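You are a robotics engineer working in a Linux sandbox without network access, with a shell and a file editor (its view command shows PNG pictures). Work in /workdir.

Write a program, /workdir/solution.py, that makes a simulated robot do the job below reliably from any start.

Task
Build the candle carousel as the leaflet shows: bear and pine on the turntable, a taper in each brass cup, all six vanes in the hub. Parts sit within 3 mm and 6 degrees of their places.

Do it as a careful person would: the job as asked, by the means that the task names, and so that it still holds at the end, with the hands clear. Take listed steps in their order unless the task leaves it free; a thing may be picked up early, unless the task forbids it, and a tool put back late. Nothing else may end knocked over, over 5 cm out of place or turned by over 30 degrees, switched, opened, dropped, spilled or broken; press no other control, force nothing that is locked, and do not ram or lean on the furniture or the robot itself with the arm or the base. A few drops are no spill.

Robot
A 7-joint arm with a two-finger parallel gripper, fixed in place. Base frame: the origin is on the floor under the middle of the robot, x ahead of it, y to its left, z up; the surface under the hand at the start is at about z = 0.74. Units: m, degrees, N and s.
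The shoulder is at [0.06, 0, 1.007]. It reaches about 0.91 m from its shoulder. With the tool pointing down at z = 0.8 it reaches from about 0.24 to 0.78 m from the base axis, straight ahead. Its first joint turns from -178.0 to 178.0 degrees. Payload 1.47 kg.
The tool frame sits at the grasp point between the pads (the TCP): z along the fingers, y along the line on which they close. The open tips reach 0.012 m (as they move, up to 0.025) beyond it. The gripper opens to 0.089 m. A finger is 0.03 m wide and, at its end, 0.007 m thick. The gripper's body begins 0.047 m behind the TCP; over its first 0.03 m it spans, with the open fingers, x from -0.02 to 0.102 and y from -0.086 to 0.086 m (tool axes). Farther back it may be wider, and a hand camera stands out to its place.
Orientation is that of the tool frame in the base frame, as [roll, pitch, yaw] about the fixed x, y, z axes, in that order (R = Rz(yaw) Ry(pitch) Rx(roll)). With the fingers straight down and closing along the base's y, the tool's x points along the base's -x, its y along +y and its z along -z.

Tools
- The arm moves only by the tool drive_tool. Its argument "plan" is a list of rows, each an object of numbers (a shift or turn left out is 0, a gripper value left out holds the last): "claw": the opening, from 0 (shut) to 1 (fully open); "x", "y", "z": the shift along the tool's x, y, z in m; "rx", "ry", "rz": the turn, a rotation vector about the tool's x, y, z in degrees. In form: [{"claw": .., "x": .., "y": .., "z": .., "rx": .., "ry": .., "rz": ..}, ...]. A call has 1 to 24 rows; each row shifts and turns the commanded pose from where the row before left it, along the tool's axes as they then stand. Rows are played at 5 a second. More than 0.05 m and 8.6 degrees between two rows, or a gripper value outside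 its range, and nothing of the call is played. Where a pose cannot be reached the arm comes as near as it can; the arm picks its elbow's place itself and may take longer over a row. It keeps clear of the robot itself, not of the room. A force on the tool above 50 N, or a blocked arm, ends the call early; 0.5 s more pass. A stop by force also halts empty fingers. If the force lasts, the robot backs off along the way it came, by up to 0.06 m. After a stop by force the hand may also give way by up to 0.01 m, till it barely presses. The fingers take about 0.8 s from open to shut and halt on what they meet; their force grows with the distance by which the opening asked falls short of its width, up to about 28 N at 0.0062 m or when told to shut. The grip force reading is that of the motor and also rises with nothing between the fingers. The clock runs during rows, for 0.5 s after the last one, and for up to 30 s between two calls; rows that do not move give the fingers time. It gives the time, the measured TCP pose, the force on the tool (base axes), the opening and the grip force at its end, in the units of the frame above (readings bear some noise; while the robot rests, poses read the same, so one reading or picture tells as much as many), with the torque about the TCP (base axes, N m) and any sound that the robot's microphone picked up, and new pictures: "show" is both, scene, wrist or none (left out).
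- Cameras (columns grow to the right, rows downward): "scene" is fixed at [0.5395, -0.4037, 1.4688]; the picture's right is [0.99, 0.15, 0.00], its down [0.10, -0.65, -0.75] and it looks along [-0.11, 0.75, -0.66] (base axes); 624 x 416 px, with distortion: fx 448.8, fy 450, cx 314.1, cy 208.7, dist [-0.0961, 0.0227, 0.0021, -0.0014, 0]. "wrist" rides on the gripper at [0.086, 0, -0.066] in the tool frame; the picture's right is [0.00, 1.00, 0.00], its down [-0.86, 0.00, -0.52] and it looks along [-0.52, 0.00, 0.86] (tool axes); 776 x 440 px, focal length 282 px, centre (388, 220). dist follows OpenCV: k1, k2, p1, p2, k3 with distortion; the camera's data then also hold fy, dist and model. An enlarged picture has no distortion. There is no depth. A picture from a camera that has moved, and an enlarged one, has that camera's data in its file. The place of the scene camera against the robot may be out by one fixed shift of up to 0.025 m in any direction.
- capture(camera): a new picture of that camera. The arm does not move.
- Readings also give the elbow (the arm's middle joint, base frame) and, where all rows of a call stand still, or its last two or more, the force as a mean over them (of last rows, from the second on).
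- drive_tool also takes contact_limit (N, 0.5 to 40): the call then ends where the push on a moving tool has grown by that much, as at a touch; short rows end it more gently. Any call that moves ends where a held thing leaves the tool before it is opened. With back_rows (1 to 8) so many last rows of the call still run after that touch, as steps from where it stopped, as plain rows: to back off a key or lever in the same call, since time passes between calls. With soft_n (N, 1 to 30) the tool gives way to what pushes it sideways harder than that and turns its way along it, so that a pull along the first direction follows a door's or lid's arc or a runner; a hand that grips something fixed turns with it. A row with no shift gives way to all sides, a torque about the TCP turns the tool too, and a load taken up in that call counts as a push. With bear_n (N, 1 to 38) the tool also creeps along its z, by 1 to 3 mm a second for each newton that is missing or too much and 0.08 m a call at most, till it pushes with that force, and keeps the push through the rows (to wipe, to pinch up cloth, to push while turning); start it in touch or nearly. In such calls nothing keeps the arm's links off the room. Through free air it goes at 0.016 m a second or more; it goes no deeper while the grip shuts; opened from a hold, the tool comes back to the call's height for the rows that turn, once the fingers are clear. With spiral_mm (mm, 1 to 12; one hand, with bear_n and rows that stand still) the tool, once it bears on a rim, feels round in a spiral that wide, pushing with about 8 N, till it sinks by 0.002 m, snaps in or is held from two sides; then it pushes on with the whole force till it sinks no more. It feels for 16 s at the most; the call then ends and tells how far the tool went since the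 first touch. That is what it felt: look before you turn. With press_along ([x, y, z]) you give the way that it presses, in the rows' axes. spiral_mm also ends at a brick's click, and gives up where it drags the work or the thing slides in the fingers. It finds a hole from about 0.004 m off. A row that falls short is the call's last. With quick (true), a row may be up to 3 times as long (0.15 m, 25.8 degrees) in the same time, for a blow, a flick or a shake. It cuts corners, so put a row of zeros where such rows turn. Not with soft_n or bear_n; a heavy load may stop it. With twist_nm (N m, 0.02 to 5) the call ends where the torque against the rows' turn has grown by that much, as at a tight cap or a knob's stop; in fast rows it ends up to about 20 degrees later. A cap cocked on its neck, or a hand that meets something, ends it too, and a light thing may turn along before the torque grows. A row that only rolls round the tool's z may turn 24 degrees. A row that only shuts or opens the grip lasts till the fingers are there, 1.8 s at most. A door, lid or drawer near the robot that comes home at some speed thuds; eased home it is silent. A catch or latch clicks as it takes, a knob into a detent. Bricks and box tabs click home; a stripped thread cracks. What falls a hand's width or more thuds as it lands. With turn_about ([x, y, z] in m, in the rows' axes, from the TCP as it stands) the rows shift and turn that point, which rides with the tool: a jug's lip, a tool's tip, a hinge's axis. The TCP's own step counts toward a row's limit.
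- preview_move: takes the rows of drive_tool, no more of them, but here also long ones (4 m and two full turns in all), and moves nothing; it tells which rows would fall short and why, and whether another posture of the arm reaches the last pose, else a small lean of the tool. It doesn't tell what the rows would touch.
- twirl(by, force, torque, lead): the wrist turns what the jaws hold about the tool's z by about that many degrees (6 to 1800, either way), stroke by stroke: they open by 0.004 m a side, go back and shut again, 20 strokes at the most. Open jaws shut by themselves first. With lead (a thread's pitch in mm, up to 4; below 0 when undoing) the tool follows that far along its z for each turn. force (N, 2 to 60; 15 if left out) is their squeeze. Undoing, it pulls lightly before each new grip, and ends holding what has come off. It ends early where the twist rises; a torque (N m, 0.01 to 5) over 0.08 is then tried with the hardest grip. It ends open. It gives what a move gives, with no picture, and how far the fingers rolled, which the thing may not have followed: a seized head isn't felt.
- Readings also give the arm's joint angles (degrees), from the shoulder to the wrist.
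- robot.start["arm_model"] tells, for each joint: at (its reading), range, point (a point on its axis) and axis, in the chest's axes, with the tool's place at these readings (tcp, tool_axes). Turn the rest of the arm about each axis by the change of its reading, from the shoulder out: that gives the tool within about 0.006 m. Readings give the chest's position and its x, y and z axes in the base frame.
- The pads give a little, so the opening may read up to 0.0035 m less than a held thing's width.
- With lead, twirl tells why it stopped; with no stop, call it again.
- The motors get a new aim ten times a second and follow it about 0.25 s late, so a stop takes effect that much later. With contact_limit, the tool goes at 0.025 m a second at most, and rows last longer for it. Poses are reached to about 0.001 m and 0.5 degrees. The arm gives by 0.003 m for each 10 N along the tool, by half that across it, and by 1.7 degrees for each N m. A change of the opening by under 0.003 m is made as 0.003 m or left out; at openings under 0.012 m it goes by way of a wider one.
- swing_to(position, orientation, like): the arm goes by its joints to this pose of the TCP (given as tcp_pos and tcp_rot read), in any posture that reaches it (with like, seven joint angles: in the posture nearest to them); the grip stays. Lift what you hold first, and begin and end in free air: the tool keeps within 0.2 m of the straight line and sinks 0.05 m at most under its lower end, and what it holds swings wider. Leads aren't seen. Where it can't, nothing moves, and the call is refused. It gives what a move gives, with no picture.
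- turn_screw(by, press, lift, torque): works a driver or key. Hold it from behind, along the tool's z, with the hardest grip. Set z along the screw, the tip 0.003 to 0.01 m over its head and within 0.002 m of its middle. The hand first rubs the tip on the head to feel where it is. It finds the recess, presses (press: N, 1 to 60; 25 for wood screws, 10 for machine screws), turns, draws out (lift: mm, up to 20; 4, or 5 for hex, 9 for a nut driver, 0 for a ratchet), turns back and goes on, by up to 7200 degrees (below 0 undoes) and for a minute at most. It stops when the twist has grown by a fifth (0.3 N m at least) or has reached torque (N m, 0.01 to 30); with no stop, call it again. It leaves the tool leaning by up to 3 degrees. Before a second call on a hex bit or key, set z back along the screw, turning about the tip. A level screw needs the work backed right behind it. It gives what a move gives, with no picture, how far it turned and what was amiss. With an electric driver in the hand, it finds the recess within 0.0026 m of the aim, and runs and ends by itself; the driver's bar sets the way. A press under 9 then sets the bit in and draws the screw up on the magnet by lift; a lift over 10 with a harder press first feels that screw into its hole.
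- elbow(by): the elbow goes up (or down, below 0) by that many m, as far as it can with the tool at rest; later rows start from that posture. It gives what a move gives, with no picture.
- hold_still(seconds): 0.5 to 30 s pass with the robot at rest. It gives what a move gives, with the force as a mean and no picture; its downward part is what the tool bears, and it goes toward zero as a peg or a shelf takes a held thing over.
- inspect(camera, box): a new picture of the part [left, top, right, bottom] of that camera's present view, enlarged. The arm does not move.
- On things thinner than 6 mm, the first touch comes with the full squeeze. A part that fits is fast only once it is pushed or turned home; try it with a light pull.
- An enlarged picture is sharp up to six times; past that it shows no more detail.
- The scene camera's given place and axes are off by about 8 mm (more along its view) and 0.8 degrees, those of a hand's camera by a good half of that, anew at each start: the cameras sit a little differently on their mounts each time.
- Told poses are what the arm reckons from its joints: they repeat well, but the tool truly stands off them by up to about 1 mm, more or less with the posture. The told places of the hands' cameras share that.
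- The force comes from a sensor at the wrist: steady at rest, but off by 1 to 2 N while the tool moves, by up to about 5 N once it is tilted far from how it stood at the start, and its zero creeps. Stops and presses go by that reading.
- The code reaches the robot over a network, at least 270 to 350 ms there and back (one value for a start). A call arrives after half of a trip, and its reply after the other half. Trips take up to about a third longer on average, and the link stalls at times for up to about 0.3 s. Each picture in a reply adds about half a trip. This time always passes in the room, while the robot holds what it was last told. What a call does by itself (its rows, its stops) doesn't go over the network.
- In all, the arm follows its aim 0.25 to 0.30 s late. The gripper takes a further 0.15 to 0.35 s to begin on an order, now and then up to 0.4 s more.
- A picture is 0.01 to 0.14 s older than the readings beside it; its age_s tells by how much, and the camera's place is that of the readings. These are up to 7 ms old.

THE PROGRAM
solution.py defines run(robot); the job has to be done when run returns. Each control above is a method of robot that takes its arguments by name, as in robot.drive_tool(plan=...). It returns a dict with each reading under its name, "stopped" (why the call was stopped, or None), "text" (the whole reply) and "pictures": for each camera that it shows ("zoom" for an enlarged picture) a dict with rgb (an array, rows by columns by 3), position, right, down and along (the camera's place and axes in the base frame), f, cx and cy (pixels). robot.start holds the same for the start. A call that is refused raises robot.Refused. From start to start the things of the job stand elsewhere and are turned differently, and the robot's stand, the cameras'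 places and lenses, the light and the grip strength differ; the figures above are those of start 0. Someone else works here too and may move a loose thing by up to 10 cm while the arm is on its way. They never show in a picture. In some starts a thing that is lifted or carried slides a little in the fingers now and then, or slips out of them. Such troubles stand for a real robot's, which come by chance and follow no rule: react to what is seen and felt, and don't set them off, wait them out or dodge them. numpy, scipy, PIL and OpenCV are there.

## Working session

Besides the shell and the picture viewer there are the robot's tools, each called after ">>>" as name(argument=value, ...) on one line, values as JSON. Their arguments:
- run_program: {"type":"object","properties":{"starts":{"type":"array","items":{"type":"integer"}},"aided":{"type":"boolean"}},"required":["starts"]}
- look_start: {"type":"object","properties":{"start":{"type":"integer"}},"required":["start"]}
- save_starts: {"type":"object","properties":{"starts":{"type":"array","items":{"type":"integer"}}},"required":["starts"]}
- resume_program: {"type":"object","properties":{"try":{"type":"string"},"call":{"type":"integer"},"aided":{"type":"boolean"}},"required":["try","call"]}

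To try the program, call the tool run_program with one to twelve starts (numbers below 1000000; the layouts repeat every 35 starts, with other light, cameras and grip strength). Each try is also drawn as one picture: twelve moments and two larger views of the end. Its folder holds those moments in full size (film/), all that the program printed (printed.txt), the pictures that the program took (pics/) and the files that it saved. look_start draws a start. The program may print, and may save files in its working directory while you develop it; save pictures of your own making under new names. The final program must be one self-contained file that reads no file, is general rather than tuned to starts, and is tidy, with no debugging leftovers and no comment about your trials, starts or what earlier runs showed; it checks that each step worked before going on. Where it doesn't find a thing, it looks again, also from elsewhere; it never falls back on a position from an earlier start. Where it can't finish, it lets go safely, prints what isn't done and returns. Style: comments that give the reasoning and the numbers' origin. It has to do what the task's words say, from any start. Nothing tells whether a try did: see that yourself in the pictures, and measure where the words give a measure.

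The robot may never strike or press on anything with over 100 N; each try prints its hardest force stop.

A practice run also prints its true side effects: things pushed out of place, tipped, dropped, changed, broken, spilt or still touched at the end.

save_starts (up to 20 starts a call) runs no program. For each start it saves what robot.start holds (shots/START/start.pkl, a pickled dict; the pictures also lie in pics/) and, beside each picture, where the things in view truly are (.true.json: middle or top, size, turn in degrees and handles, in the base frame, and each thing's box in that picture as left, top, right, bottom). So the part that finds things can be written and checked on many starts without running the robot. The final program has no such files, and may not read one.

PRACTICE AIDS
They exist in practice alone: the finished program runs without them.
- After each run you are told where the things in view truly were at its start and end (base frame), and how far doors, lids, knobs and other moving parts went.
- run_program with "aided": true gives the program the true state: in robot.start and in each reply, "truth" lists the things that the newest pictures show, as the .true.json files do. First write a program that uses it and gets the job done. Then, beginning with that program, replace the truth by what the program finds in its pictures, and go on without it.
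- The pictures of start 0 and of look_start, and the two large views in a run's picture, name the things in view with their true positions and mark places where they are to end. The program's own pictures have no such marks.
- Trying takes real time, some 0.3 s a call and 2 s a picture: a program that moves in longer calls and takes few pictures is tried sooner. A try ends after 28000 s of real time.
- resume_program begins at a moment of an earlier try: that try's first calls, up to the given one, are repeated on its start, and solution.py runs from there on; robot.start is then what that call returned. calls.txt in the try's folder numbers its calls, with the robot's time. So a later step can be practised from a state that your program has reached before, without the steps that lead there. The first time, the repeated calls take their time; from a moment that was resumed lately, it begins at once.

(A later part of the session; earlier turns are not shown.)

```bash
cd /workdir; md5sum solution.py; ls runs | tail -30; diff -r src dev/src_036 && echo same
```

```text
3638ecd1b042d368ab64c3c0c598d192  solution.py
032_start449
032_start450
032_start452
032_start453
033_start439
034_start448
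035_start457
035_start460
035_start462
035_start464
035_start466
035_start467
035_start471
035_start474
035_start477
035_start483
035_start485
035_start488
036_start490
036_start491
036_start493
036_start494
036_start496
036_start498
036_start500
036_start503
036_start504
036_start507
036_start508
036_start510
same
```

```bash
cd /workdir; cat src/70_planning.py
```

```text
# ---------------------------------------------------------------------------
# Grasps, and room for the hand
# ---------------------------------------------------------------------------

GAP = 4 * MM        # between an open pad and the part: the looks are good to about 1 mm
STANDOFF = 45 * MM  # how far the hand stands back from a grasp, along its fingers
DETOUR = 8          # the cost of putting a part down and taking it anew; a roomy plan costs 1 or 2
# Added to the hand's boxes when planning; the fingers are measured closely, the body roughly.
PADDING = MM * np.array([0, 0.5, 1.5, 2, 2, 2, 5, 6, 6, 6, 10])[:, None, None] * [[-1], [1]]

# tool is the tool's pose in the part's frame, and hold the same once the pads have shut; a grasp
# that is not firm only serves to move a part to where it can be taken better.
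Grasp = collections.namedtuple("Grasp", "tool hold width cost firm")
DOWNWARD = rot("x", 180)
FLANKS = {BEAR: (-2, 0, 33), PINE: (0, 0, 34)}  # the middle of each figure's flat sides (mm)


def padded_boxes(opening):
    boxes = hand_boxes(opening)
    return np.where(boxes == 0, 0, boxes + PADDING)


def pinches(centre, frames, width, pitches, depths, sides=(0,), cost=0.0, firm=True):
    """Grasps that close along each frame's y on a point of the part (mm).

    The fingers come along the frame's z, pitched about y. depths tell how far their tips go
    past the point, the best first, and sides how far it lies off the middle of the pads.
    """
    for frame, pitch, depth, side in itertools.product(frames, pitches, depths, sides):
        tool = (shift(*np.array(centre) * MM) @ frame @ rot("y", pitch)
                @ shift(side * MM, 0, depth * MM - fingertip(width * MM)))
        yield Grasp(tool, tool, width * MM, cost + 0.08 * (depths[0] - depth) + 0.04 * abs(side), firm)


def both_ways(frame=DOWNWARD):
    return [frame, frame @ rot("z", 180)]


def fan(*angles):
    return sorted({sign * angle for angle in angles for sign in (1, -1)}, key=abs)


def vane_grasps():
    rolls = fan(0, 8, 16, 24, 32, 44, 56, 66, 80, 90, 100, 120, 135, 150, 165) + [180]
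    # With the peg towards the camera, it and its socket are seen as it goes in.
    for frame, cost in zip(both_ways(), (2.5, 0.0)):
        for roll, x in itertools.product(rolls, (20, 24, 14)):
            # The pads turn the shank flat from 10 degrees off; beyond, it jams on its corners.
            width = np.abs(rot("x", roll)[1, 1:3]) @ (7.8, 12)
            askew = np.sqrt(abs(wrap(roll, 90)) / 4) + 1.5 * (abs(roll) > 45) + abs(20 - x) / 30
            for grasp in pinches((x, 0, 6), [rot("x", roll) @ frame], width, fan(0, 8, 16, 28, 42),
                                 (3.5, 2, 0.5), cost=cost + askew, firm=abs(roll) < 10):
                yield grasp._replace(hold=rolled(-roll * grasp.firm) @ grasp.tool)
    yield from pinches((0, 0, -7.5), both_ways(rot("z", 90)), 8, fan(0, 20, 40, 60), (5, 2),
                       (0, 7, -7), cost=3, firm=False)


def squared(tool, opening):
    """The hold on a vane's shank once the pads have shut. The opening tells whether they have turned
    it flat on its sides (7.8 mm) or on its top and bottom (11.7 mm)."""
    roll = wrap(np.degrees(np.arctan2(tool[2, 1], tool[1, 1])), 180)
    if opening < 8.5 * MM:
        return rolled(-roll) @ tool
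    return rolled(np.copysign(90, roll) - roll) @ tool if opening < 12.2 * MM and abs(roll) > 50 else tool


def upright_grasps(kind):
    around, sides = [spin @ DOWNWARD for spin in spins(20, 360)], (0, 7, -7)
    if kind is TURNTABLE:
        yield from pinches((0, 0, 143), around, 10, fan(0, 15, 30, 45), (6.5, 3), sides)
        yield from pinches((0, 0, 95), around, 18, fan(50, 65, 80), (10,), cost=1)
    elif kind in (BEAR, PINE):
        # At a far ring, little lies between too upright to clear the shaft and too flat to be reached.
        yield from pinches(FLANKS[kind], both_ways(), 8, fan(0, 15, 30, 33, 40, 50, 60), (10, 5),
                           fan(0, 7, 10))
        # Far out the fingers have to lean outward, whichever way the figure faces.
        yield from (grasp._replace(cost=grasp.cost + 6) for grasp in fallen_grasps(kind))
    elif kind is TAPER:
        yield from pinches((0, 0, 60), around, 18, fan(0, 15, 30, 45, 60), (10, 5))
    else:
        yield from pinches((0, 0, 10), around, 56.4, fan(0, 15, 30, 45, 55, 65), (7, 3), sides)


def fallen_grasps(kind):
    """Grasps about whose closing line a fallen part can be turned up again; a figure is taken by
    its widest points, or by its flanks if it stands on edge. So near the table, tilted pads can only
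    use a corner."""
    around = [spin @ DOWNWARD for spin in spins(15, 360)]
    edgewise = both_ways(rot("z", 90) @ DOWNWARD)
    centre, frames, width = {TURNTABLE: ((0, 0, 80), around, 18), TAPER: ((0, 0, 60), around, 18),
                             BEAR: ((3.7, 0, 29), edgewise, 45.6), PINE: ((0, 0, 18.5), edgewise, 38),
                             HUB: ((0, 0, 9), around, 56.4)}[kind]
    pitches = fan(*range(30, 181 if kind in (HUB, BEAR) else 106, 15))
    yield from pinches(centre, frames, width, pitches, (6, 2), (0, 10, -10), firm=kind is TAPER)
    if kind is TAPER:
        # It rolls till it meets something, which may leave only one of its ends free.
        for height in (12, 36, 70):
            yield from pinches((0, 0, height), around, 18, fan(70, 90, 110), (6, 2), (0, 10, -10), 1, False)
    if kind in (BEAR, PINE):
        yield from pinches(FLANKS[kind], both_ways(), 8, pitches, (8, 3), (0, 10, -10), firm=False)
        # Lying crosswise far out, it can only be fetched nearer, by the rim of its foot.
        rim = [frame for roll in fan(90) for frame in both_ways(rot("x", roll))]
        yield from pinches((0, 0, 5), rim, 10, fan(0, 15, 30, 45), (-6, -8), (0, 8, -8), 4, firm=False)


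def opened(grasp):
    return grasp.width + 2 * GAP


def hover_over(tool):
    """Where the hand waits for a last look: back along its fingers, and above the part."""
    return shift(z=0.02) @ tool @ shift(z=-STANDOFF)


def raised(rise, outward):
    """A shift up a part's way: straight for the 30 mm near its seat, and from there 25 mm outward,
    which keeps the hand off the turntable's shaft and collar."""
    return shift(*(rise * UP + outward * np.clip((rise - 0.03) / 2, 0, 0.025)))


@functools.lru_cache(None)
def grasps_of(kind, fallen=False):
    """The grasps in which the hand meets the part with its pads alone."""
    def blindness(grasp):
        """From 0 to 1 as the camera sees less than a fifth of the part's lowest 12 mm."""
        foot = some(kind.shape.cloud[kind.shape.cloud[:, 2] < kind.nose[2] + 12 * MM], 80)
        bodies = [(kind.shape, np.eye(4)), (hand_shape(round(grasp.width / MM)), grasp.tool)]
        return max(0, 1 - 5 * (~hidden(foot, (grasp.tool @ MOUNT)[:3, 3], bodies)).mean())

    def fits(grasp):
        points = apply(inv(grasp.tool), kind.shape.cloud)
        points = points[points[:, 2] < 0.03]
        return (box_clearance(hand_boxes(grasp.width + 2.4 * MM), points).min() > 0.6 * MM
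                and box_clearance(padded_boxes(opened(grasp))[2:], points).min() > 2 * MM)
    grasps = vane_grasps() if kind is VANE else fallen_grasps(kind) if fallen else upright_grasps(kind)
    return [grasp._replace(cost=grasp.cost + (4 * blindness(grasp) if grasp.firm else 0))
            for grasp in grasps if fits(grasp)]


def tightness(room):
    """The cost of having so little room; under 1 mm is too little."""
    return 6 * max(0, 1 - room / (6 * MM)) ** 2 if room >= MM else np.inf


def over_table(grasps, T):
    """For a part at T: the grasps that leave the hand room above the table, and what that costs."""
    lows = [apply(T @ grasp.tool, box_corners(padded_boxes(opened(grasp))))[..., 2].min() for grasp in grasps]
    return [(grasp, tightness(low - TABLE)) for grasp, low in zip(grasps, lows) if low - TABLE >= MM]


def landings(kind, grasp):
    """The best ways to set a part so held on a level surface: (cost, side, pose over the origin).

    Its usual side is best. To keep the hand off the surface, the part may be let go leaning
    so far that it still falls onto that side, or from up to 12 mm."""
    hand, ways = apply(grasp.tool, box_corners(padded_boxes(opened(grasp))).reshape(-1, 3)), []
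    for (side, rest), angle in itertools.product(enumerate(kind.rests), range(0, kind.slack + 1, 9)):
        T = pose(turn(unit(np.cross((rest @ grasp.tool)[:3, 2], -UP)) * np.radians(angle))) @ rest
        lowest, upward = (apply(T, kind.shape.corners)[:, 2].min(), (T @ grasp.tool)[2, 2])
        drop = max(0, lowest - apply(T, hand)[:, 2].min() + 3 * MM)
        if drop < 12 * MM:
            cost = 2 * DETOUR * kind.flips[side] + angle / 15 + drop / (3 * MM) + 2 * (1 + upward)
            ways.append((cost, side, shift(*-apply(T, kind.shape.centre)[:2], drop - lowest) @ T))
    return sorted(ways, key=lambda way: way[0])[:2]


class Space:
    """The room that the table and the things on it leave; never told as more than 40 mm.
    `swept` is the same less all that the hub's vanes may spin through."""

    def __init__(self, scene, *but, disc=()):
        clouds = [thing.cloud for thing in scene.things if thing not in but]
        self.cloud = np.vstack([*clouds, *disc, scene.strangers, [(0, 0, 0)]])
        self.tree = cKDTree(self.cloud)
        self.swept = Space(scene, *but, disc=scene.disc()) if not disc and scene.disc() else self

    def for_hand(self, tool, opening):
        boxes, room = padded_boxes(opening), 0.04
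        points = (self.cloud - tool[:3, 3]) @ tool[:3, :3]
        points = points[(points[:, 2] < 0.07) & (np.abs(points[:, 1]) < 0.13)
                        & (np.abs(points[:, 0] - 0.03) < 0.13)]
        # A thinned cloud narrows the search down to the points that can be the nearest.
        for stride, slack in ((16, 0.012), (1, 0)):
            if len(points):
                distance = box_clearance(boxes, points[::stride])
                room = min(room, distance.min())
                points = points[np.repeat(distance < room + slack + 0.02, stride)[:len(points)]]
        return min(room, apply(tool, box_corners(boxes))[..., 2].min() - TABLE)

    def for_points(self, points, radius=0.0):
        distance = self.tree.query(points, distance_upper_bound=radius + 0.04)[0].min()
        return min(distance - radius, points[:, 2].min() - radius - TABLE, 0.04)

    def for_grasp(self, tool, grasp, rise, outward):
        """The least room as the open hand comes or goes along its fingers, and as the shut one
        comes from above or goes up."""
        moves = [(tool @ shift(z=-back), opened(grasp)) for back in (0, 0.012, 0.027, STANDOFF)]
        moves += [(hover_over(tool), opened(grasp))]
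        moves += [(raised(up, outward) @ tool, grasp.width) for up in np.arange(0, rise + 0.01, 0.018)]
        room = 1.0
        for T, opening in moves:
            room = min(room, self.for_hand(T, opening))
            if room < 0:
                break
        return room

    def roofs(self, tool, grasp):
        """Whether anything may come to bar the straight way up from a grasp."""
        return any(self.swept.for_hand(shift(z=up) @ hover_over(tool), grasp.width) < 5 * MM
                   for up in (0, 0.06, 0.12))


# ---------------------------------------------------------------------------
# Choosing grasps, view points and ways
# ---------------------------------------------------------------------------

def posture_cost(joints, room):
    """Low for postures well within the joints' ranges, with elbow and forearm upright."""
    cost = 3 * np.clip(1 - room / 20, 0, 1) ** 2 + 0.3 * (joints[:, 2] ** 2 + joints[:, 4] ** 2)
    return np.where(room < 3, np.inf, cost)


def cheapest(costs, extra, patience):
    """The index for which costs + extra(index) is least, or None, and that sum. extra is never
    below 0 and takes long to work out, so the search ends once little is left to gain."""
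    choice, least = None, np.inf
    for count, index in enumerate(np.argsort(costs)[:patience]):
        if costs[index] + count / 200 >= least:
            break
        total = costs[index] + extra(index)
        if total < least:
            choice, least = index, total
    return choice, least


def lift_height(part):
    """Enough to draw a part out of whatever holds it, and to clear the low things around."""
    return 0.04 + part.kind.entry * (not part.standing)


# Where a part is to go: its pose, how far above that the way down has to be free, what the
# choice costs and, unless it is the bare table: the (parent, seat), the part's spin in the seat,
# and the direction away from the shaft.
Goal = collections.namedtuple("Goal", "pose rise cost home spin outward", defaults=(None, None, 0))
Plan = collections.namedtuple("Plan", "cost grasp goal")
NO_PLAN = Plan(np.inf, None, None)
# How far (m) the farthest point of hand or load moves for a radian of each joint.
SWEEP = np.array([0.75, 0.75, 0.5, 0.55, 0.3, 0.35, 0.15])


class Planner:
    def __init__(self, arm, scene):
        self.arm, self.chain, self.scene = arm, arm.chain, scene
        self.shunned = []   # tool poses at which something went wrong
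        self.jams = []      # (place, direction) of pushes that were blocked
        self.dead_ends = 0  # how many times in a row no way was found

    @contextlib.contextmanager
    def attempt(self, tool):
        """If what is done at this tool pose meets a setback, later plans prefer other poses."""
        try:
            yield
        except Setback:
            self.shunned.append(tool)
            raise

    def bearing(self, point):
        """Azimuth and distance of a point from the shoulder."""
        x, y = point[:2] - self.chain.shoulder[:2]
        return np.degrees(np.arctan2(y, x)), np.hypot(x, y)

    def postures(self, tools):
        """Joints and costs for tool poses; fingers that point up or into the table are out."""
        joints, costs = np.zeros((len(tools), 7)), np.full(len(tools), np.inf)
        worth = (tools[:, 2, 2] < -0.1) & (tools[:, 2, 3] > TABLE - 0.02)
        if worth.any():
            joints[worth], room = self.chain.inverse(tools[worth])
            costs[worth] = posture_cost(joints[worth], room) + 0.5 * (1 + tools[worth, 2, 2])
        for T in self.shunned:
            # Within 30 mm and 25 degrees; a turn's matrix has the trace 1 + 2 cos(angle).
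            costs += 3 * ((np.linalg.norm(tools[:, :3, 3] - T[:3, 3], axis=1) < 0.03)
                          & ((tools[:, :3, :3] * T[:3, :3]).sum((1, 2)) > 2.81))
        return joints, costs

    def station_cost(self, space, tool, joints, grasp, rise, outward=0):
        """The cost of tight room around a grasp, and of the reach to the ends of its ways."""
        # A part never sits in the fingers quite as planned; 1 mm of grace keeps its plan good.
        room = space.for_grasp(tool, grasp, rise, outward) + MM * bool(self.arm.load)
< truncated lines 291-390 >
...um(cKDTree(cloud[:, :2]).query(places)[0], -beyond(self.scene.outline, places))
        free -= np.linalg.norm((part.kind.shape.corners - part.kind.shape.centre)[:, :2], axis=1).max()
        worth = np.minimum(free, 0.07) - 2 * (reach - 0.45) ** 2
        worth[(free < 0.02) | (reach < 0.3) | (reach > 0.68)] = -np.inf
        spots = []
        while len(spots) < count and worth.max() > -np.inf:
            spots.append((places[worth.argmax()], 20 * (0.07 - worth.max())))
            worth[np.linalg.norm(places - spots[-1][0], axis=1) < 0.08] = -np.inf
        return spots

    def table_spots(self, part, side, onward):
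        """(frame, cost) on the bare table. Best are those that leave a part on this side turned so
        that the arm can take it from there with the onward grasp."""
        kind, rest, space = part.kind, part.kind.rests[side], Space(self.scene, part)
        rest = shift(*-apply(rest, kind.shape.centre)[:2]) @ rest
        spots = [(shift(*place, TABLE) @ spin, cost) for place, cost in self.free_spots(part)
                 for spin in spins(30, 360)]
        tools = np.reshape([frame @ rest @ onward.tool for frame, _ in spots], (-1, 4, 4))
        later = [min(cost + self.station_cost(space, tool, joints, onward, 0.05), 10)
                 for tool, joints, cost in zip(tools, *self.postures(tools))]
        # To put it back as it lies would gain nothing.
        return [(frame, cost + min(more - min(later), 8) + 8 * alike(kind, frame @ rest, part.pose, 0.03, 20))
                for (frame, cost), more in zip(spots, later)]

    def table_goals(self, part, grasp, spots):
        ways = landings(part.kind, grasp)
        if part is self.arm.load:
            # As a last resort it is put down as it hangs, with the fingers just clear of the table.
            hand = apply(self.arm.pose, box_corners(padded_boxes(opened(grasp))))
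            lowest = min(hand[..., 2].min() - 3 * MM, part.corners[:, 2].min())
            ways.append((40, 0, shift(*-part.centre[:2], -lowest) @ part.pose))
        return [Goal(frame @ T, 0.05, cost + spot_cost)
                for cost, side, T in ways for frame, spot_cost in spots(side)]

    def strokes(self, part):
        """Shifts along the table that bring a part into the open and run it into nothing, the best
        first. Open is 30 mm from other things, away from the carousel and the table's edges."""
        space, points = Space(self.scene, part), some(part.cloud, 200)

        def crowding(offset):
            centre = part.centre + offset
            return (np.clip(1 - space.tree.query(points + offset)[0] / 0.03, 0, 1).mean()
                    + 5 * max(0, 0.19 - np.linalg.norm((centre - self.scene.one(BASE).centre)[:2]))
                    + 5 * max(0, beyond(self.scene.outline, centre) + 0.06)
                    + 5 * max(0, abs(self.bearing(centre)[1] - 0.5) - 0.2))

        def depth(offset):
            return max(0, *(-shape.clearance(apply(inv(T), points + offset)).min()
                            for shape, T in self.scene.bodies(part)))

        def cost(offset):
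            # A round part that lies would roll away from a push across its axis.
            rolling = abs(np.cross(part.pose[:3, 2], unit(offset))[2]) * (part.kind in (TAPER, HUB))
            jammed = sum(np.linalg.norm(place - part.centre) < 0.02 and direction @ unit(offset) > 0.8
                         for place, direction in self.jams)
            return crowding(offset) + np.linalg.norm(offset) + rolling + jammed

        offsets = [offset for length in (0.03, 0.055, 0.08) for offset in level(circle(length, 72), 0)]
        present, leeway = crowding(0), depth(0) + 1.5 * MM
        for offset in sorted(offsets, key=cost):
            if crowding(offset) < present and all(depth(share * offset) < leeway
                                                  for share in (1, 0.75, 0.5, 0.3, 0.15)):
                yield offset

    def push_start(self, part, stroke):
        """A tool pose with the shut fingertips just behind a part, in line with its centre of mass and
        with room all along the stroke; None if there is none."""
        space, points, boxes = Space(self.scene, part), some(part.cloud, 300), hand_boxes(0)
        middle, ahead = apply(part.pose, part.kind.shape.mass_centre)[:2], unit(stroke)
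        leans = [spin @ rot("y", tilt) @ inv(spin) for spin in spins(45, 360) for tilt in (20, 40)]
        tools, awkward = [], []
        for leaning, spin, height in itertools.product([np.eye(4), *leans], spins(45, 360), (4, 9, 15)):
            T = leaning @ rot("z", np.degrees(np.arctan2(ahead[1], ahead[0]))) @ spin @ DOWNWARD
            tips = apply(T, box_corners(boxes[:1]).reshape(-1, 3))
            lowest = tips[tips[:, 2] < tips[:, 2].min() + 2 * MM].mean(0)
            tools.append(shift(*np.r_[middle, points[:, 2].min() + height * MM] - lowest) @ T)
            # Low down and with a flat side of the tips, the push is least likely to tip or turn it.
            awkward.append(lean(leaning) / 20 + height / 10 + abs(wrap(heading(spin), 90)) / 45)

        @functools.lru_cache(None)
        def backed(index):
            """The pose drawn back till it is 5 mm clear of the part, if it meets the part at all."""
            poses = [shift(*-back * ahead) @ tools[index] for back in np.arange(0.12, 0, -3 * MM)]
            rooms = np.array([box_clearance(boxes[:3], apply(inv(T), points)).min() for T in poses])
            near = np.argmax(rooms < 5 * MM)
            return poses[near - 1] if near and rooms[near:near + 5].min() < -MM else None

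        def extra(index):
            if backed(index) is None:
                return np.inf
            way = [shift(*share * stroke + up * UP) @ backed(index) for share, up
                   in ((0, 0), (0.25, 0), (0.5, 0), (0.75, 0), (1, 0), (0, 0.025), (0, 0.05), (1, 0.05))]
            room = min(space.for_hand(T, 0) for T in way)
            if room < MM:
                return np.inf
            postures, reach = self.reach(way, way[0])
            if space.for_points(self.chain.link_spheres(postures).reshape(-1, 3), 0.06) < 0.01:
                return np.inf
            return tightness(room) / 2 + posture_cost(postures, reach).max()

        index, _ = cheapest(self.postures(np.array(tools))[1] + awkward, extra, len(tools))
        return None if index is None else backed(index)

    def view_point(self, points, things, distance, earlier, turned=False):
        """A tool pose from which the camera sees the points (of these things) from
        a new side or, with turned, with the hand turned anew."""
        centre, tools, sights = (points.min(0) + points.max(0)) / 2, [], []
        rays = unit(np.array([(0, 0, 1), (0, -0.4, 1), (0.45, -0.2, 1), (-0.45, -0.2, 1)]))
        for yaw, tilt, ray, back in itertools.product(range(-150, 151, 30), (-10, 10, 30, 50), rays,
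                                                      (distance, distance + 0.08)):
            T = pointing_down(self.bearing(centre)[0] + yaw, tilt)
            sights.append((T @ MOUNT)[:3, :3] @ ray)
            tools.append(shift(*(centre - back * sights[-1] - (T @ MOUNT)[:3, 3])) @ T)
        tools, sights = np.array(tools), np.array(sights)
        joints, costs = self.postures(tools)
        costs += 0.3 * np.abs(joints - self.arm.joints).max(1) + 2.5 * (1 + sights[:, 2])
        costs[1::2] += 1
        for view in earlier:
            apart = np.arccos(np.clip(sights @ unit(centre - view.camera[:3, 3]), -1, 1))
            costs += 3 * np.clip(1 - apart / np.radians(40), 0, 1)
            costs += 4 * turned * np.clip(tools[:, :3, 0] @ view.tool[:3, 0], 0, 1)
        space, bodies, load = Space(self.scene).swept, self.scene.bodies(*things), self.arm.load
        probes, hand = some(points, 30), hand_shape(round(self.arm.opening / MM))

        def extra(index):
            tool = tools[index]
            if self.room_at(space, joints[index:index + 1])[0] < 0.035:
                return np.inf
            own = [(hand, tool)] + ([(load.kind.shape, tool @ load.local)] if load else [])
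            return 4 * hidden(probes, (tool @ MOUNT)[:3, 3], bodies + own).mean()

        index, _ = cheapest(costs, extra, 300)
        if index is None:
            raise OutOfSight("there is no place to look from")
        return tools[index]

    def room_at(self, space, joints):
        """The room for hand, forearm and load in each posture."""
        rooms, load = [], self.arm.load
        for tool, links in zip(self.chain.forward(joints)[0], self.chain.link_spheres(joints)):
            rooms.append(min(space.for_hand(tool, self.arm.opening), space.for_points(links, 0.06)))
            if load:
                points = apply(tool @ load.local, some(load.kind.shape.cloud, 300))
                rooms[-1] = min(rooms[-1], space.for_points(points))
        return np.array(rooms)

    def above(self, joints, height, aside=(0, 0)):
        """A posture with the tool shifted aside and raised to that height, if it is lower: nearly so
        where the reach allows that, else by leaning the whole arm back at the shoulder."""
        tool = shift(*aside) @ self.chain.forward(joints[None])[0][0]
        if height < tool[2, 3] + 0.01:
            return []
        outward = unit((tool[:3, 3] - self.chain.shoulder) * (1, 1, 0))
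        found, room = self.chain.inverse([shift(*(out * outward + (height - tool[2, 3]) * UP)) @ tool
                                          for out in (0, -0.03, 0.03, -0.06, 0.06)], joints)
        leaning = np.tile(joints, (60, 1))
        leaning[:, 1] = np.linspace(joints[1], self.chain.limits[1, 0], 60)
        leaning = leaning[self.chain.forward(leaning)[0][:, 2, 3] > height]
        return [*found[room > 1], *leaning][:1]

    def safe_height(self, start, end):
        """The tool's height for passing over all that someone might have pushed into its way."""
        track, load = self.chain.forward(np.linspace(start, end, 12))[0], self.arm.load
        own = box_corners(hand_boxes(self.arm.opening)).reshape(-1, 3)
        own = np.r_[own, apply(load.local, load.kind.shape.corners)] if load else own
        # Within 0.2 m of the track: 0.1 for the push and 0.1 for the hand.
        near = cKDTree(track[:, :2, 3])
        tops = [thing.corners[:, 2].max() for thing in self.scene.things
                if thing.kind is not LEAFLET and near.query(thing.corners[:, :2])[0].min() < 0.2]
        return max(tops, default=TABLE) - (track[:, 2, :3] @ own.T).min() + 0.025

    def squeeze(self, way, space):
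        """From 0 where a way keeps the room wanted, 30 mm and less near its ends, to 1 where it
        keeps only half of that."""
        steps = np.vstack([way[0]] + [np.linspace(a, b, 2 + int((np.abs(b - a) * SWEEP).max() / 0.02))[1:]
                                      for a, b in zip(way, way[1:])])
        track, rooms = self.chain.forward(steps)[0][:, :3, 3], self.room_at(space, steps)
        away, ends = np.linalg.norm(track[:, None] - track[[0, -1]], axis=2), rooms[[0, -1]]
        wanted = np.minimum((ends - 0.3 * np.abs(ends) + 0.1 * away).min(1), 0.03)
        return max(0, ((wanted - rooms) / (np.maximum(wanted / 2, 0) + MM)).max())

    def roomiest(self, ways, space):
        """The first of these ways that has its room, else the least squeezed, else None. If that
        can be, it also keeps clear of wherever the hub's vanes may spin."""
        best, least = None, np.inf
        for way in ways:
            squeeze = self.squeeze(way, space)
            if squeeze < 1 and space.swept is not space:
                squeeze = (squeeze + min(self.squeeze(way, space.swept), 1)) / 2
            if squeeze < min(least, 1):
                best, least = way, squeeze
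            if least < 0.05:
                break
        return best

    def ways_up(self, joints, height):
        """Ways from a posture to that height: straight up, or first aside from under the carousel."""
        tool, edges = self.chain.forward(joints[None])[0][0], self.scene.outline
        # Rows that pass a wrist flip swing the elbow far aside; the arm then rises as it stands.
        if abs(joints[2]) > np.radians(40) and height > tool[2, 3]:
            steps = [joints]
            for T in between(tool, shift(z=height - tool[2, 3]) @ tool):
                steps.append(self.chain.inverse(T, steps[-1], upright=False)[0][0])
            yield steps
        # A part that slips bounces by about half of its fall, so it rises to 0.15 m within the table.
        too_near = np.clip(edges @ (*tool[:2, 3], 1) + 0.15, 0, 0.12) if self.arm.load else np.zeros(4)
        if too_near.any():
            yield [joints, *self.above(joints, height, -too_near @ edges[:, :2])]
        yield [joints, *self.above(joints, height)]
        for base in self.scene.all(BASE):
            away = unit((tool[:3, 3] - base.centre) * (1, 1, 0))
            aside = [shift(*apply(rot("z", angle), length * away)) @ tool
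                     for length in (0.05, 0.1, 0.15) for angle in fan(0, 55)]
            steps, room = self.chain.inverse(aside, joints)
            yield from ([joints, step, *self.above(step, height)] for step in steps[room > 1])

    def route(self, joints):
        """Postures to swing through, if any: the lowest way up, over and down that is safe. Low, since
        a part that slips falls least."""
        space, safe = Space(self.scene), self.safe_height(self.arm.joints, joints)

        def up(end, height):
            return self.roomiest((way for way in self.ways_up(end, height)
                                  if self.chain.forward(way[-1][None])[0][0, 2, 3] > height - 0.02),
                                 space) or [end]

        way = self.roomiest((up(self.arm.joints, safe + more) + up(joints, safe + more)[::-1]
                             for more in (0, 0.05, 0.1, 0.16, 0.24, -0.06, -0.12)), space) or []
        return [q for a, b in zip(way, way[1:]) for q in self.chain.swings(a, b)]

    def reach(self, tools, station=None):
        """Postures for tool poses and their room; near a station, in the posture planned for it."""
        return self.chain.inverse(tools, None if station is None else self.chain.inverse(station)[0])

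    def travel(self, goal, station=None):
        (joints,), (room,) = self.reach(goal, station)
        if room < 0:
            raise Setback("the place is out of reach")
        route = self.route(joints)
        self.dead_ends = 0 if route else self.dead_ends + 1
        if not route:
            # If no place at all can be got to, the hand feels its way up to plan from there.
            if self.dead_ends > 2 and self.arm.aim[2, 3] < 1.05:
                self.arm.move(shift(z=0.04) @ self.arm.aim, 5 * MM, contact_limit=TOUCH)
            raise Setback("there is no free way for the arm")
        for q in route[:-1]:
            self.arm.swing(self.chain.forward(q[None])[0][0], q)
        self.arm.swing(goal, joints)
```

```bash
cd /workdir; sed -n 288,392p src/70_planning.py
```

```text
        """The cost of tight room around a grasp, and of the reach to the ends of its ways."""
        # A part never sits in the fingers quite as planned; 1 mm of grace keeps its plan good.
        room = space.for_grasp(tool, grasp, rise, outward) + MM * bool(self.arm.load)
        if room < MM or space.for_points(self.chain.link_spheres(joints[None])[0], 0.06) < 0.01:
            return np.inf
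        ends = [hover_over(tool)] + [raised(min(rise, up), outward) @ tool for up in (0.07, 0.11, 0.15)]
        costs = posture_cost(*self.chain.inverse(ends, joints))
        # Higher than 70 mm, the arm can go by its joints if it must.
        return tightness(room) + 0.5 * max(*costs[:2], min(costs.max(), 8)) + 10 * space.roofs(tool, grasp)

    def transfer(self, part, choices, most=None, held=False):
        """The best of these (grasp, goals) to take the part with, and its best goal; only the `most`
        that promise best are tried. For a part that is held, only the goal's side counts."""
        space, grasps = Space(self.scene, part), [grasp for grasp, _ in choices]
        costs, held = np.array([grasp.cost for grasp in grasps]), held or part is self.arm.load
        if grasps and not held:
            taking, cost = self.postures(part.pose @ np.array([grasp.tool for grasp in grasps]))
            costs = costs + cost

        @functools.lru_cache(None)
        def take_cost(k):
            return 0 if held else self.station_cost(space, part.pose @ grasps[k].tool, taking[k],
                                                    grasps[k], lift_height(part))

        promise = costs + [min((goal.cost for goal in goals), default=np.inf) for _, goals in choices]
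        tried = (k for k in np.argsort(promise)
                 if promise[k] < np.inf and not (most and take_cost(k) == np.inf))
        pairs = [(k, goal) for k in itertools.islice(tried, most) for goal in choices[k][1]]
        if not pairs:
            return NO_PLAN
        puts = np.array([goal.pose @ (grasps[k].hold if goal.home else grasps[k].tool) for k, goal in pairs])
        putting, cost = self.postures(puts)

        def extra(index):
            k, goal = pairs[index]
            if take_cost(k) == np.inf:
                return np.inf
            return take_cost(k) + self.station_cost(space, puts[index], putting[index], grasps[k],
                                                    goal.rise, goal.outward)

        index, cost = cheapest(cost + [costs[k] + goal.cost for k, goal in pairs], extra, 6000)
        return NO_PLAN if index is None else Plan(cost, grasps[pairs[index][0]], pairs[index][1])

    def plan(self, part, to_seat=True):
        """Straight to a seat if that goes well, else to a place where the part is easier to take."""
        if part is self.arm.load:
            grasps = [Grasp(inv(part.local), inv(part.local), self.arm.opening, 0, part.firm)]
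        else:
            grasps = [grasp for grasp, _ in over_table(grasps_of(part.kind, lean(part.pose) > 45), part.pose)]
            if part.kind is VANE and self.scene.host(part):
                # Pads that turn the shank flat would wedge the peg in its hole.
                grasps = [grasp for grasp in grasps if abs(grasp.tool[2, 1]) < 0.05]
        seats = self.seat_goals(part.kind) if to_seat else []
        direct = self.transfer(part, [(grasp, seats) for grasp in grasps if grasp.firm])
        if direct.cost < DETOUR:
            return direct
        onward = functools.lru_cache(None)(lambda side: self.onward(part, side))
        spots = functools.lru_cache(None)(lambda side: self.table_spots(part, side, onward(side).grasp))
        relay = self.transfer(part, [(grasp, self.table_goals(part, grasp, spots)) for grasp in grasps], 80)
        # What is awkward about the seat itself will be just as awkward after the detour.
        relay = relay._replace(cost=relay.cost + DETOUR + min(onward(0).cost, 3 * DETOUR))
        return direct if direct.cost < relay.cost else relay

    def onward(self, part, side):
        """How a part on this side is best taken from the bare table: to its seat, or to a better side."""
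        kind, rest = part.kind, shift(z=TABLE) @ part.kind.rests[side]
        grasps = [grasp._replace(cost=grasp.cost + cost)
                  for grasp, cost in over_table(grasps_of(kind, side > 0), rest)]
        if side:
            best = min(grasps, key=lambda grasp: grasp.cost + (landings(kind, grasp) or [(99,)])[0][0])
            return NO_PLAN._replace(grasp=best)
        seats = self.seat_goals(kind)
        plan = self.transfer(part, [(grasp, seats) for grasp in grasps if grasp.firm], held=True)
        return plan._replace(grasp=plan.grasp or grasps[0])

    def seat_goals(self, kind):
        """The places that the next part of this kind may take, in each turn that it may have."""
        homes, base = self.scene.open_seats(kind), self.scene.one(BASE)
        if kind is VANE:
            # As in the leaflet: every other socket first, so that the hub stays in balance.
            threes = [[home for home in homes if any(home[1] is seat for seat in SOCKETS[k::2])]
                      for k in (0, 1)]
            homes = next((three for three in threes if 0 < len(three) < 3), homes)
        top = max(thing.corners[:, 2].max() for thing in self.scene.family(base))
        step, goals = 30 if kind in (TURNTABLE, TAPER) else kind.period, []
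        for (parent, seat), spin in itertools.product(homes, spins(step, 360)):
            askew = wrap(heading(spin), 180) * (kind is TURNTABLE)
            if kind in PLAY:
                # With its rings to the arm's left and right, the turntable offers both alike; turned
                # so, the hub has no socket straight away from the arm, where the wrist's range ends.
                spin = rot("z", self.bearing(base.centre)[0] + 90 - heading(parent.pose)) @ spin
            T = parent.pose @ seat @ spin
            rise = max(top - apply(T, kind.nose)[2], kind.entry) + 0.025
            outward = unit((T - parent.pose)[:3, 3] * (1, 1, 0)) * (kind in (BEAR, PINE, TAPER))
            goals.append(Goal(T, rise, (askew / 40) ** 2, (parent, seat), spin, outward))
        return goals

    def free_spots(self, part, count=4):
        """Places well within the table, at an easy reach and far from other things."""
        cloud = Space(self.scene, part).swept.cloud
        x, y = np.meshgrid(*2 * [np.arange(-0.7, 0.7, 0.02)])
        reach, places = np.hypot(x, y).ravel(), np.c_[x.ravel(), y.ravel()] + self.chain.shoulder[:2]
        free = np.minimum(cKDTree(cloud[:, :2]).query(places)[0], -beyond(self.scene.outline, places))
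        free -= np.linalg.norm((part.kind.shape.corners - part.kind.shape.centre)[:, :2], axis=1).max()
        worth = np.minimum(free, 0.07) - 2 * (reach - 0.45) ** 2
```

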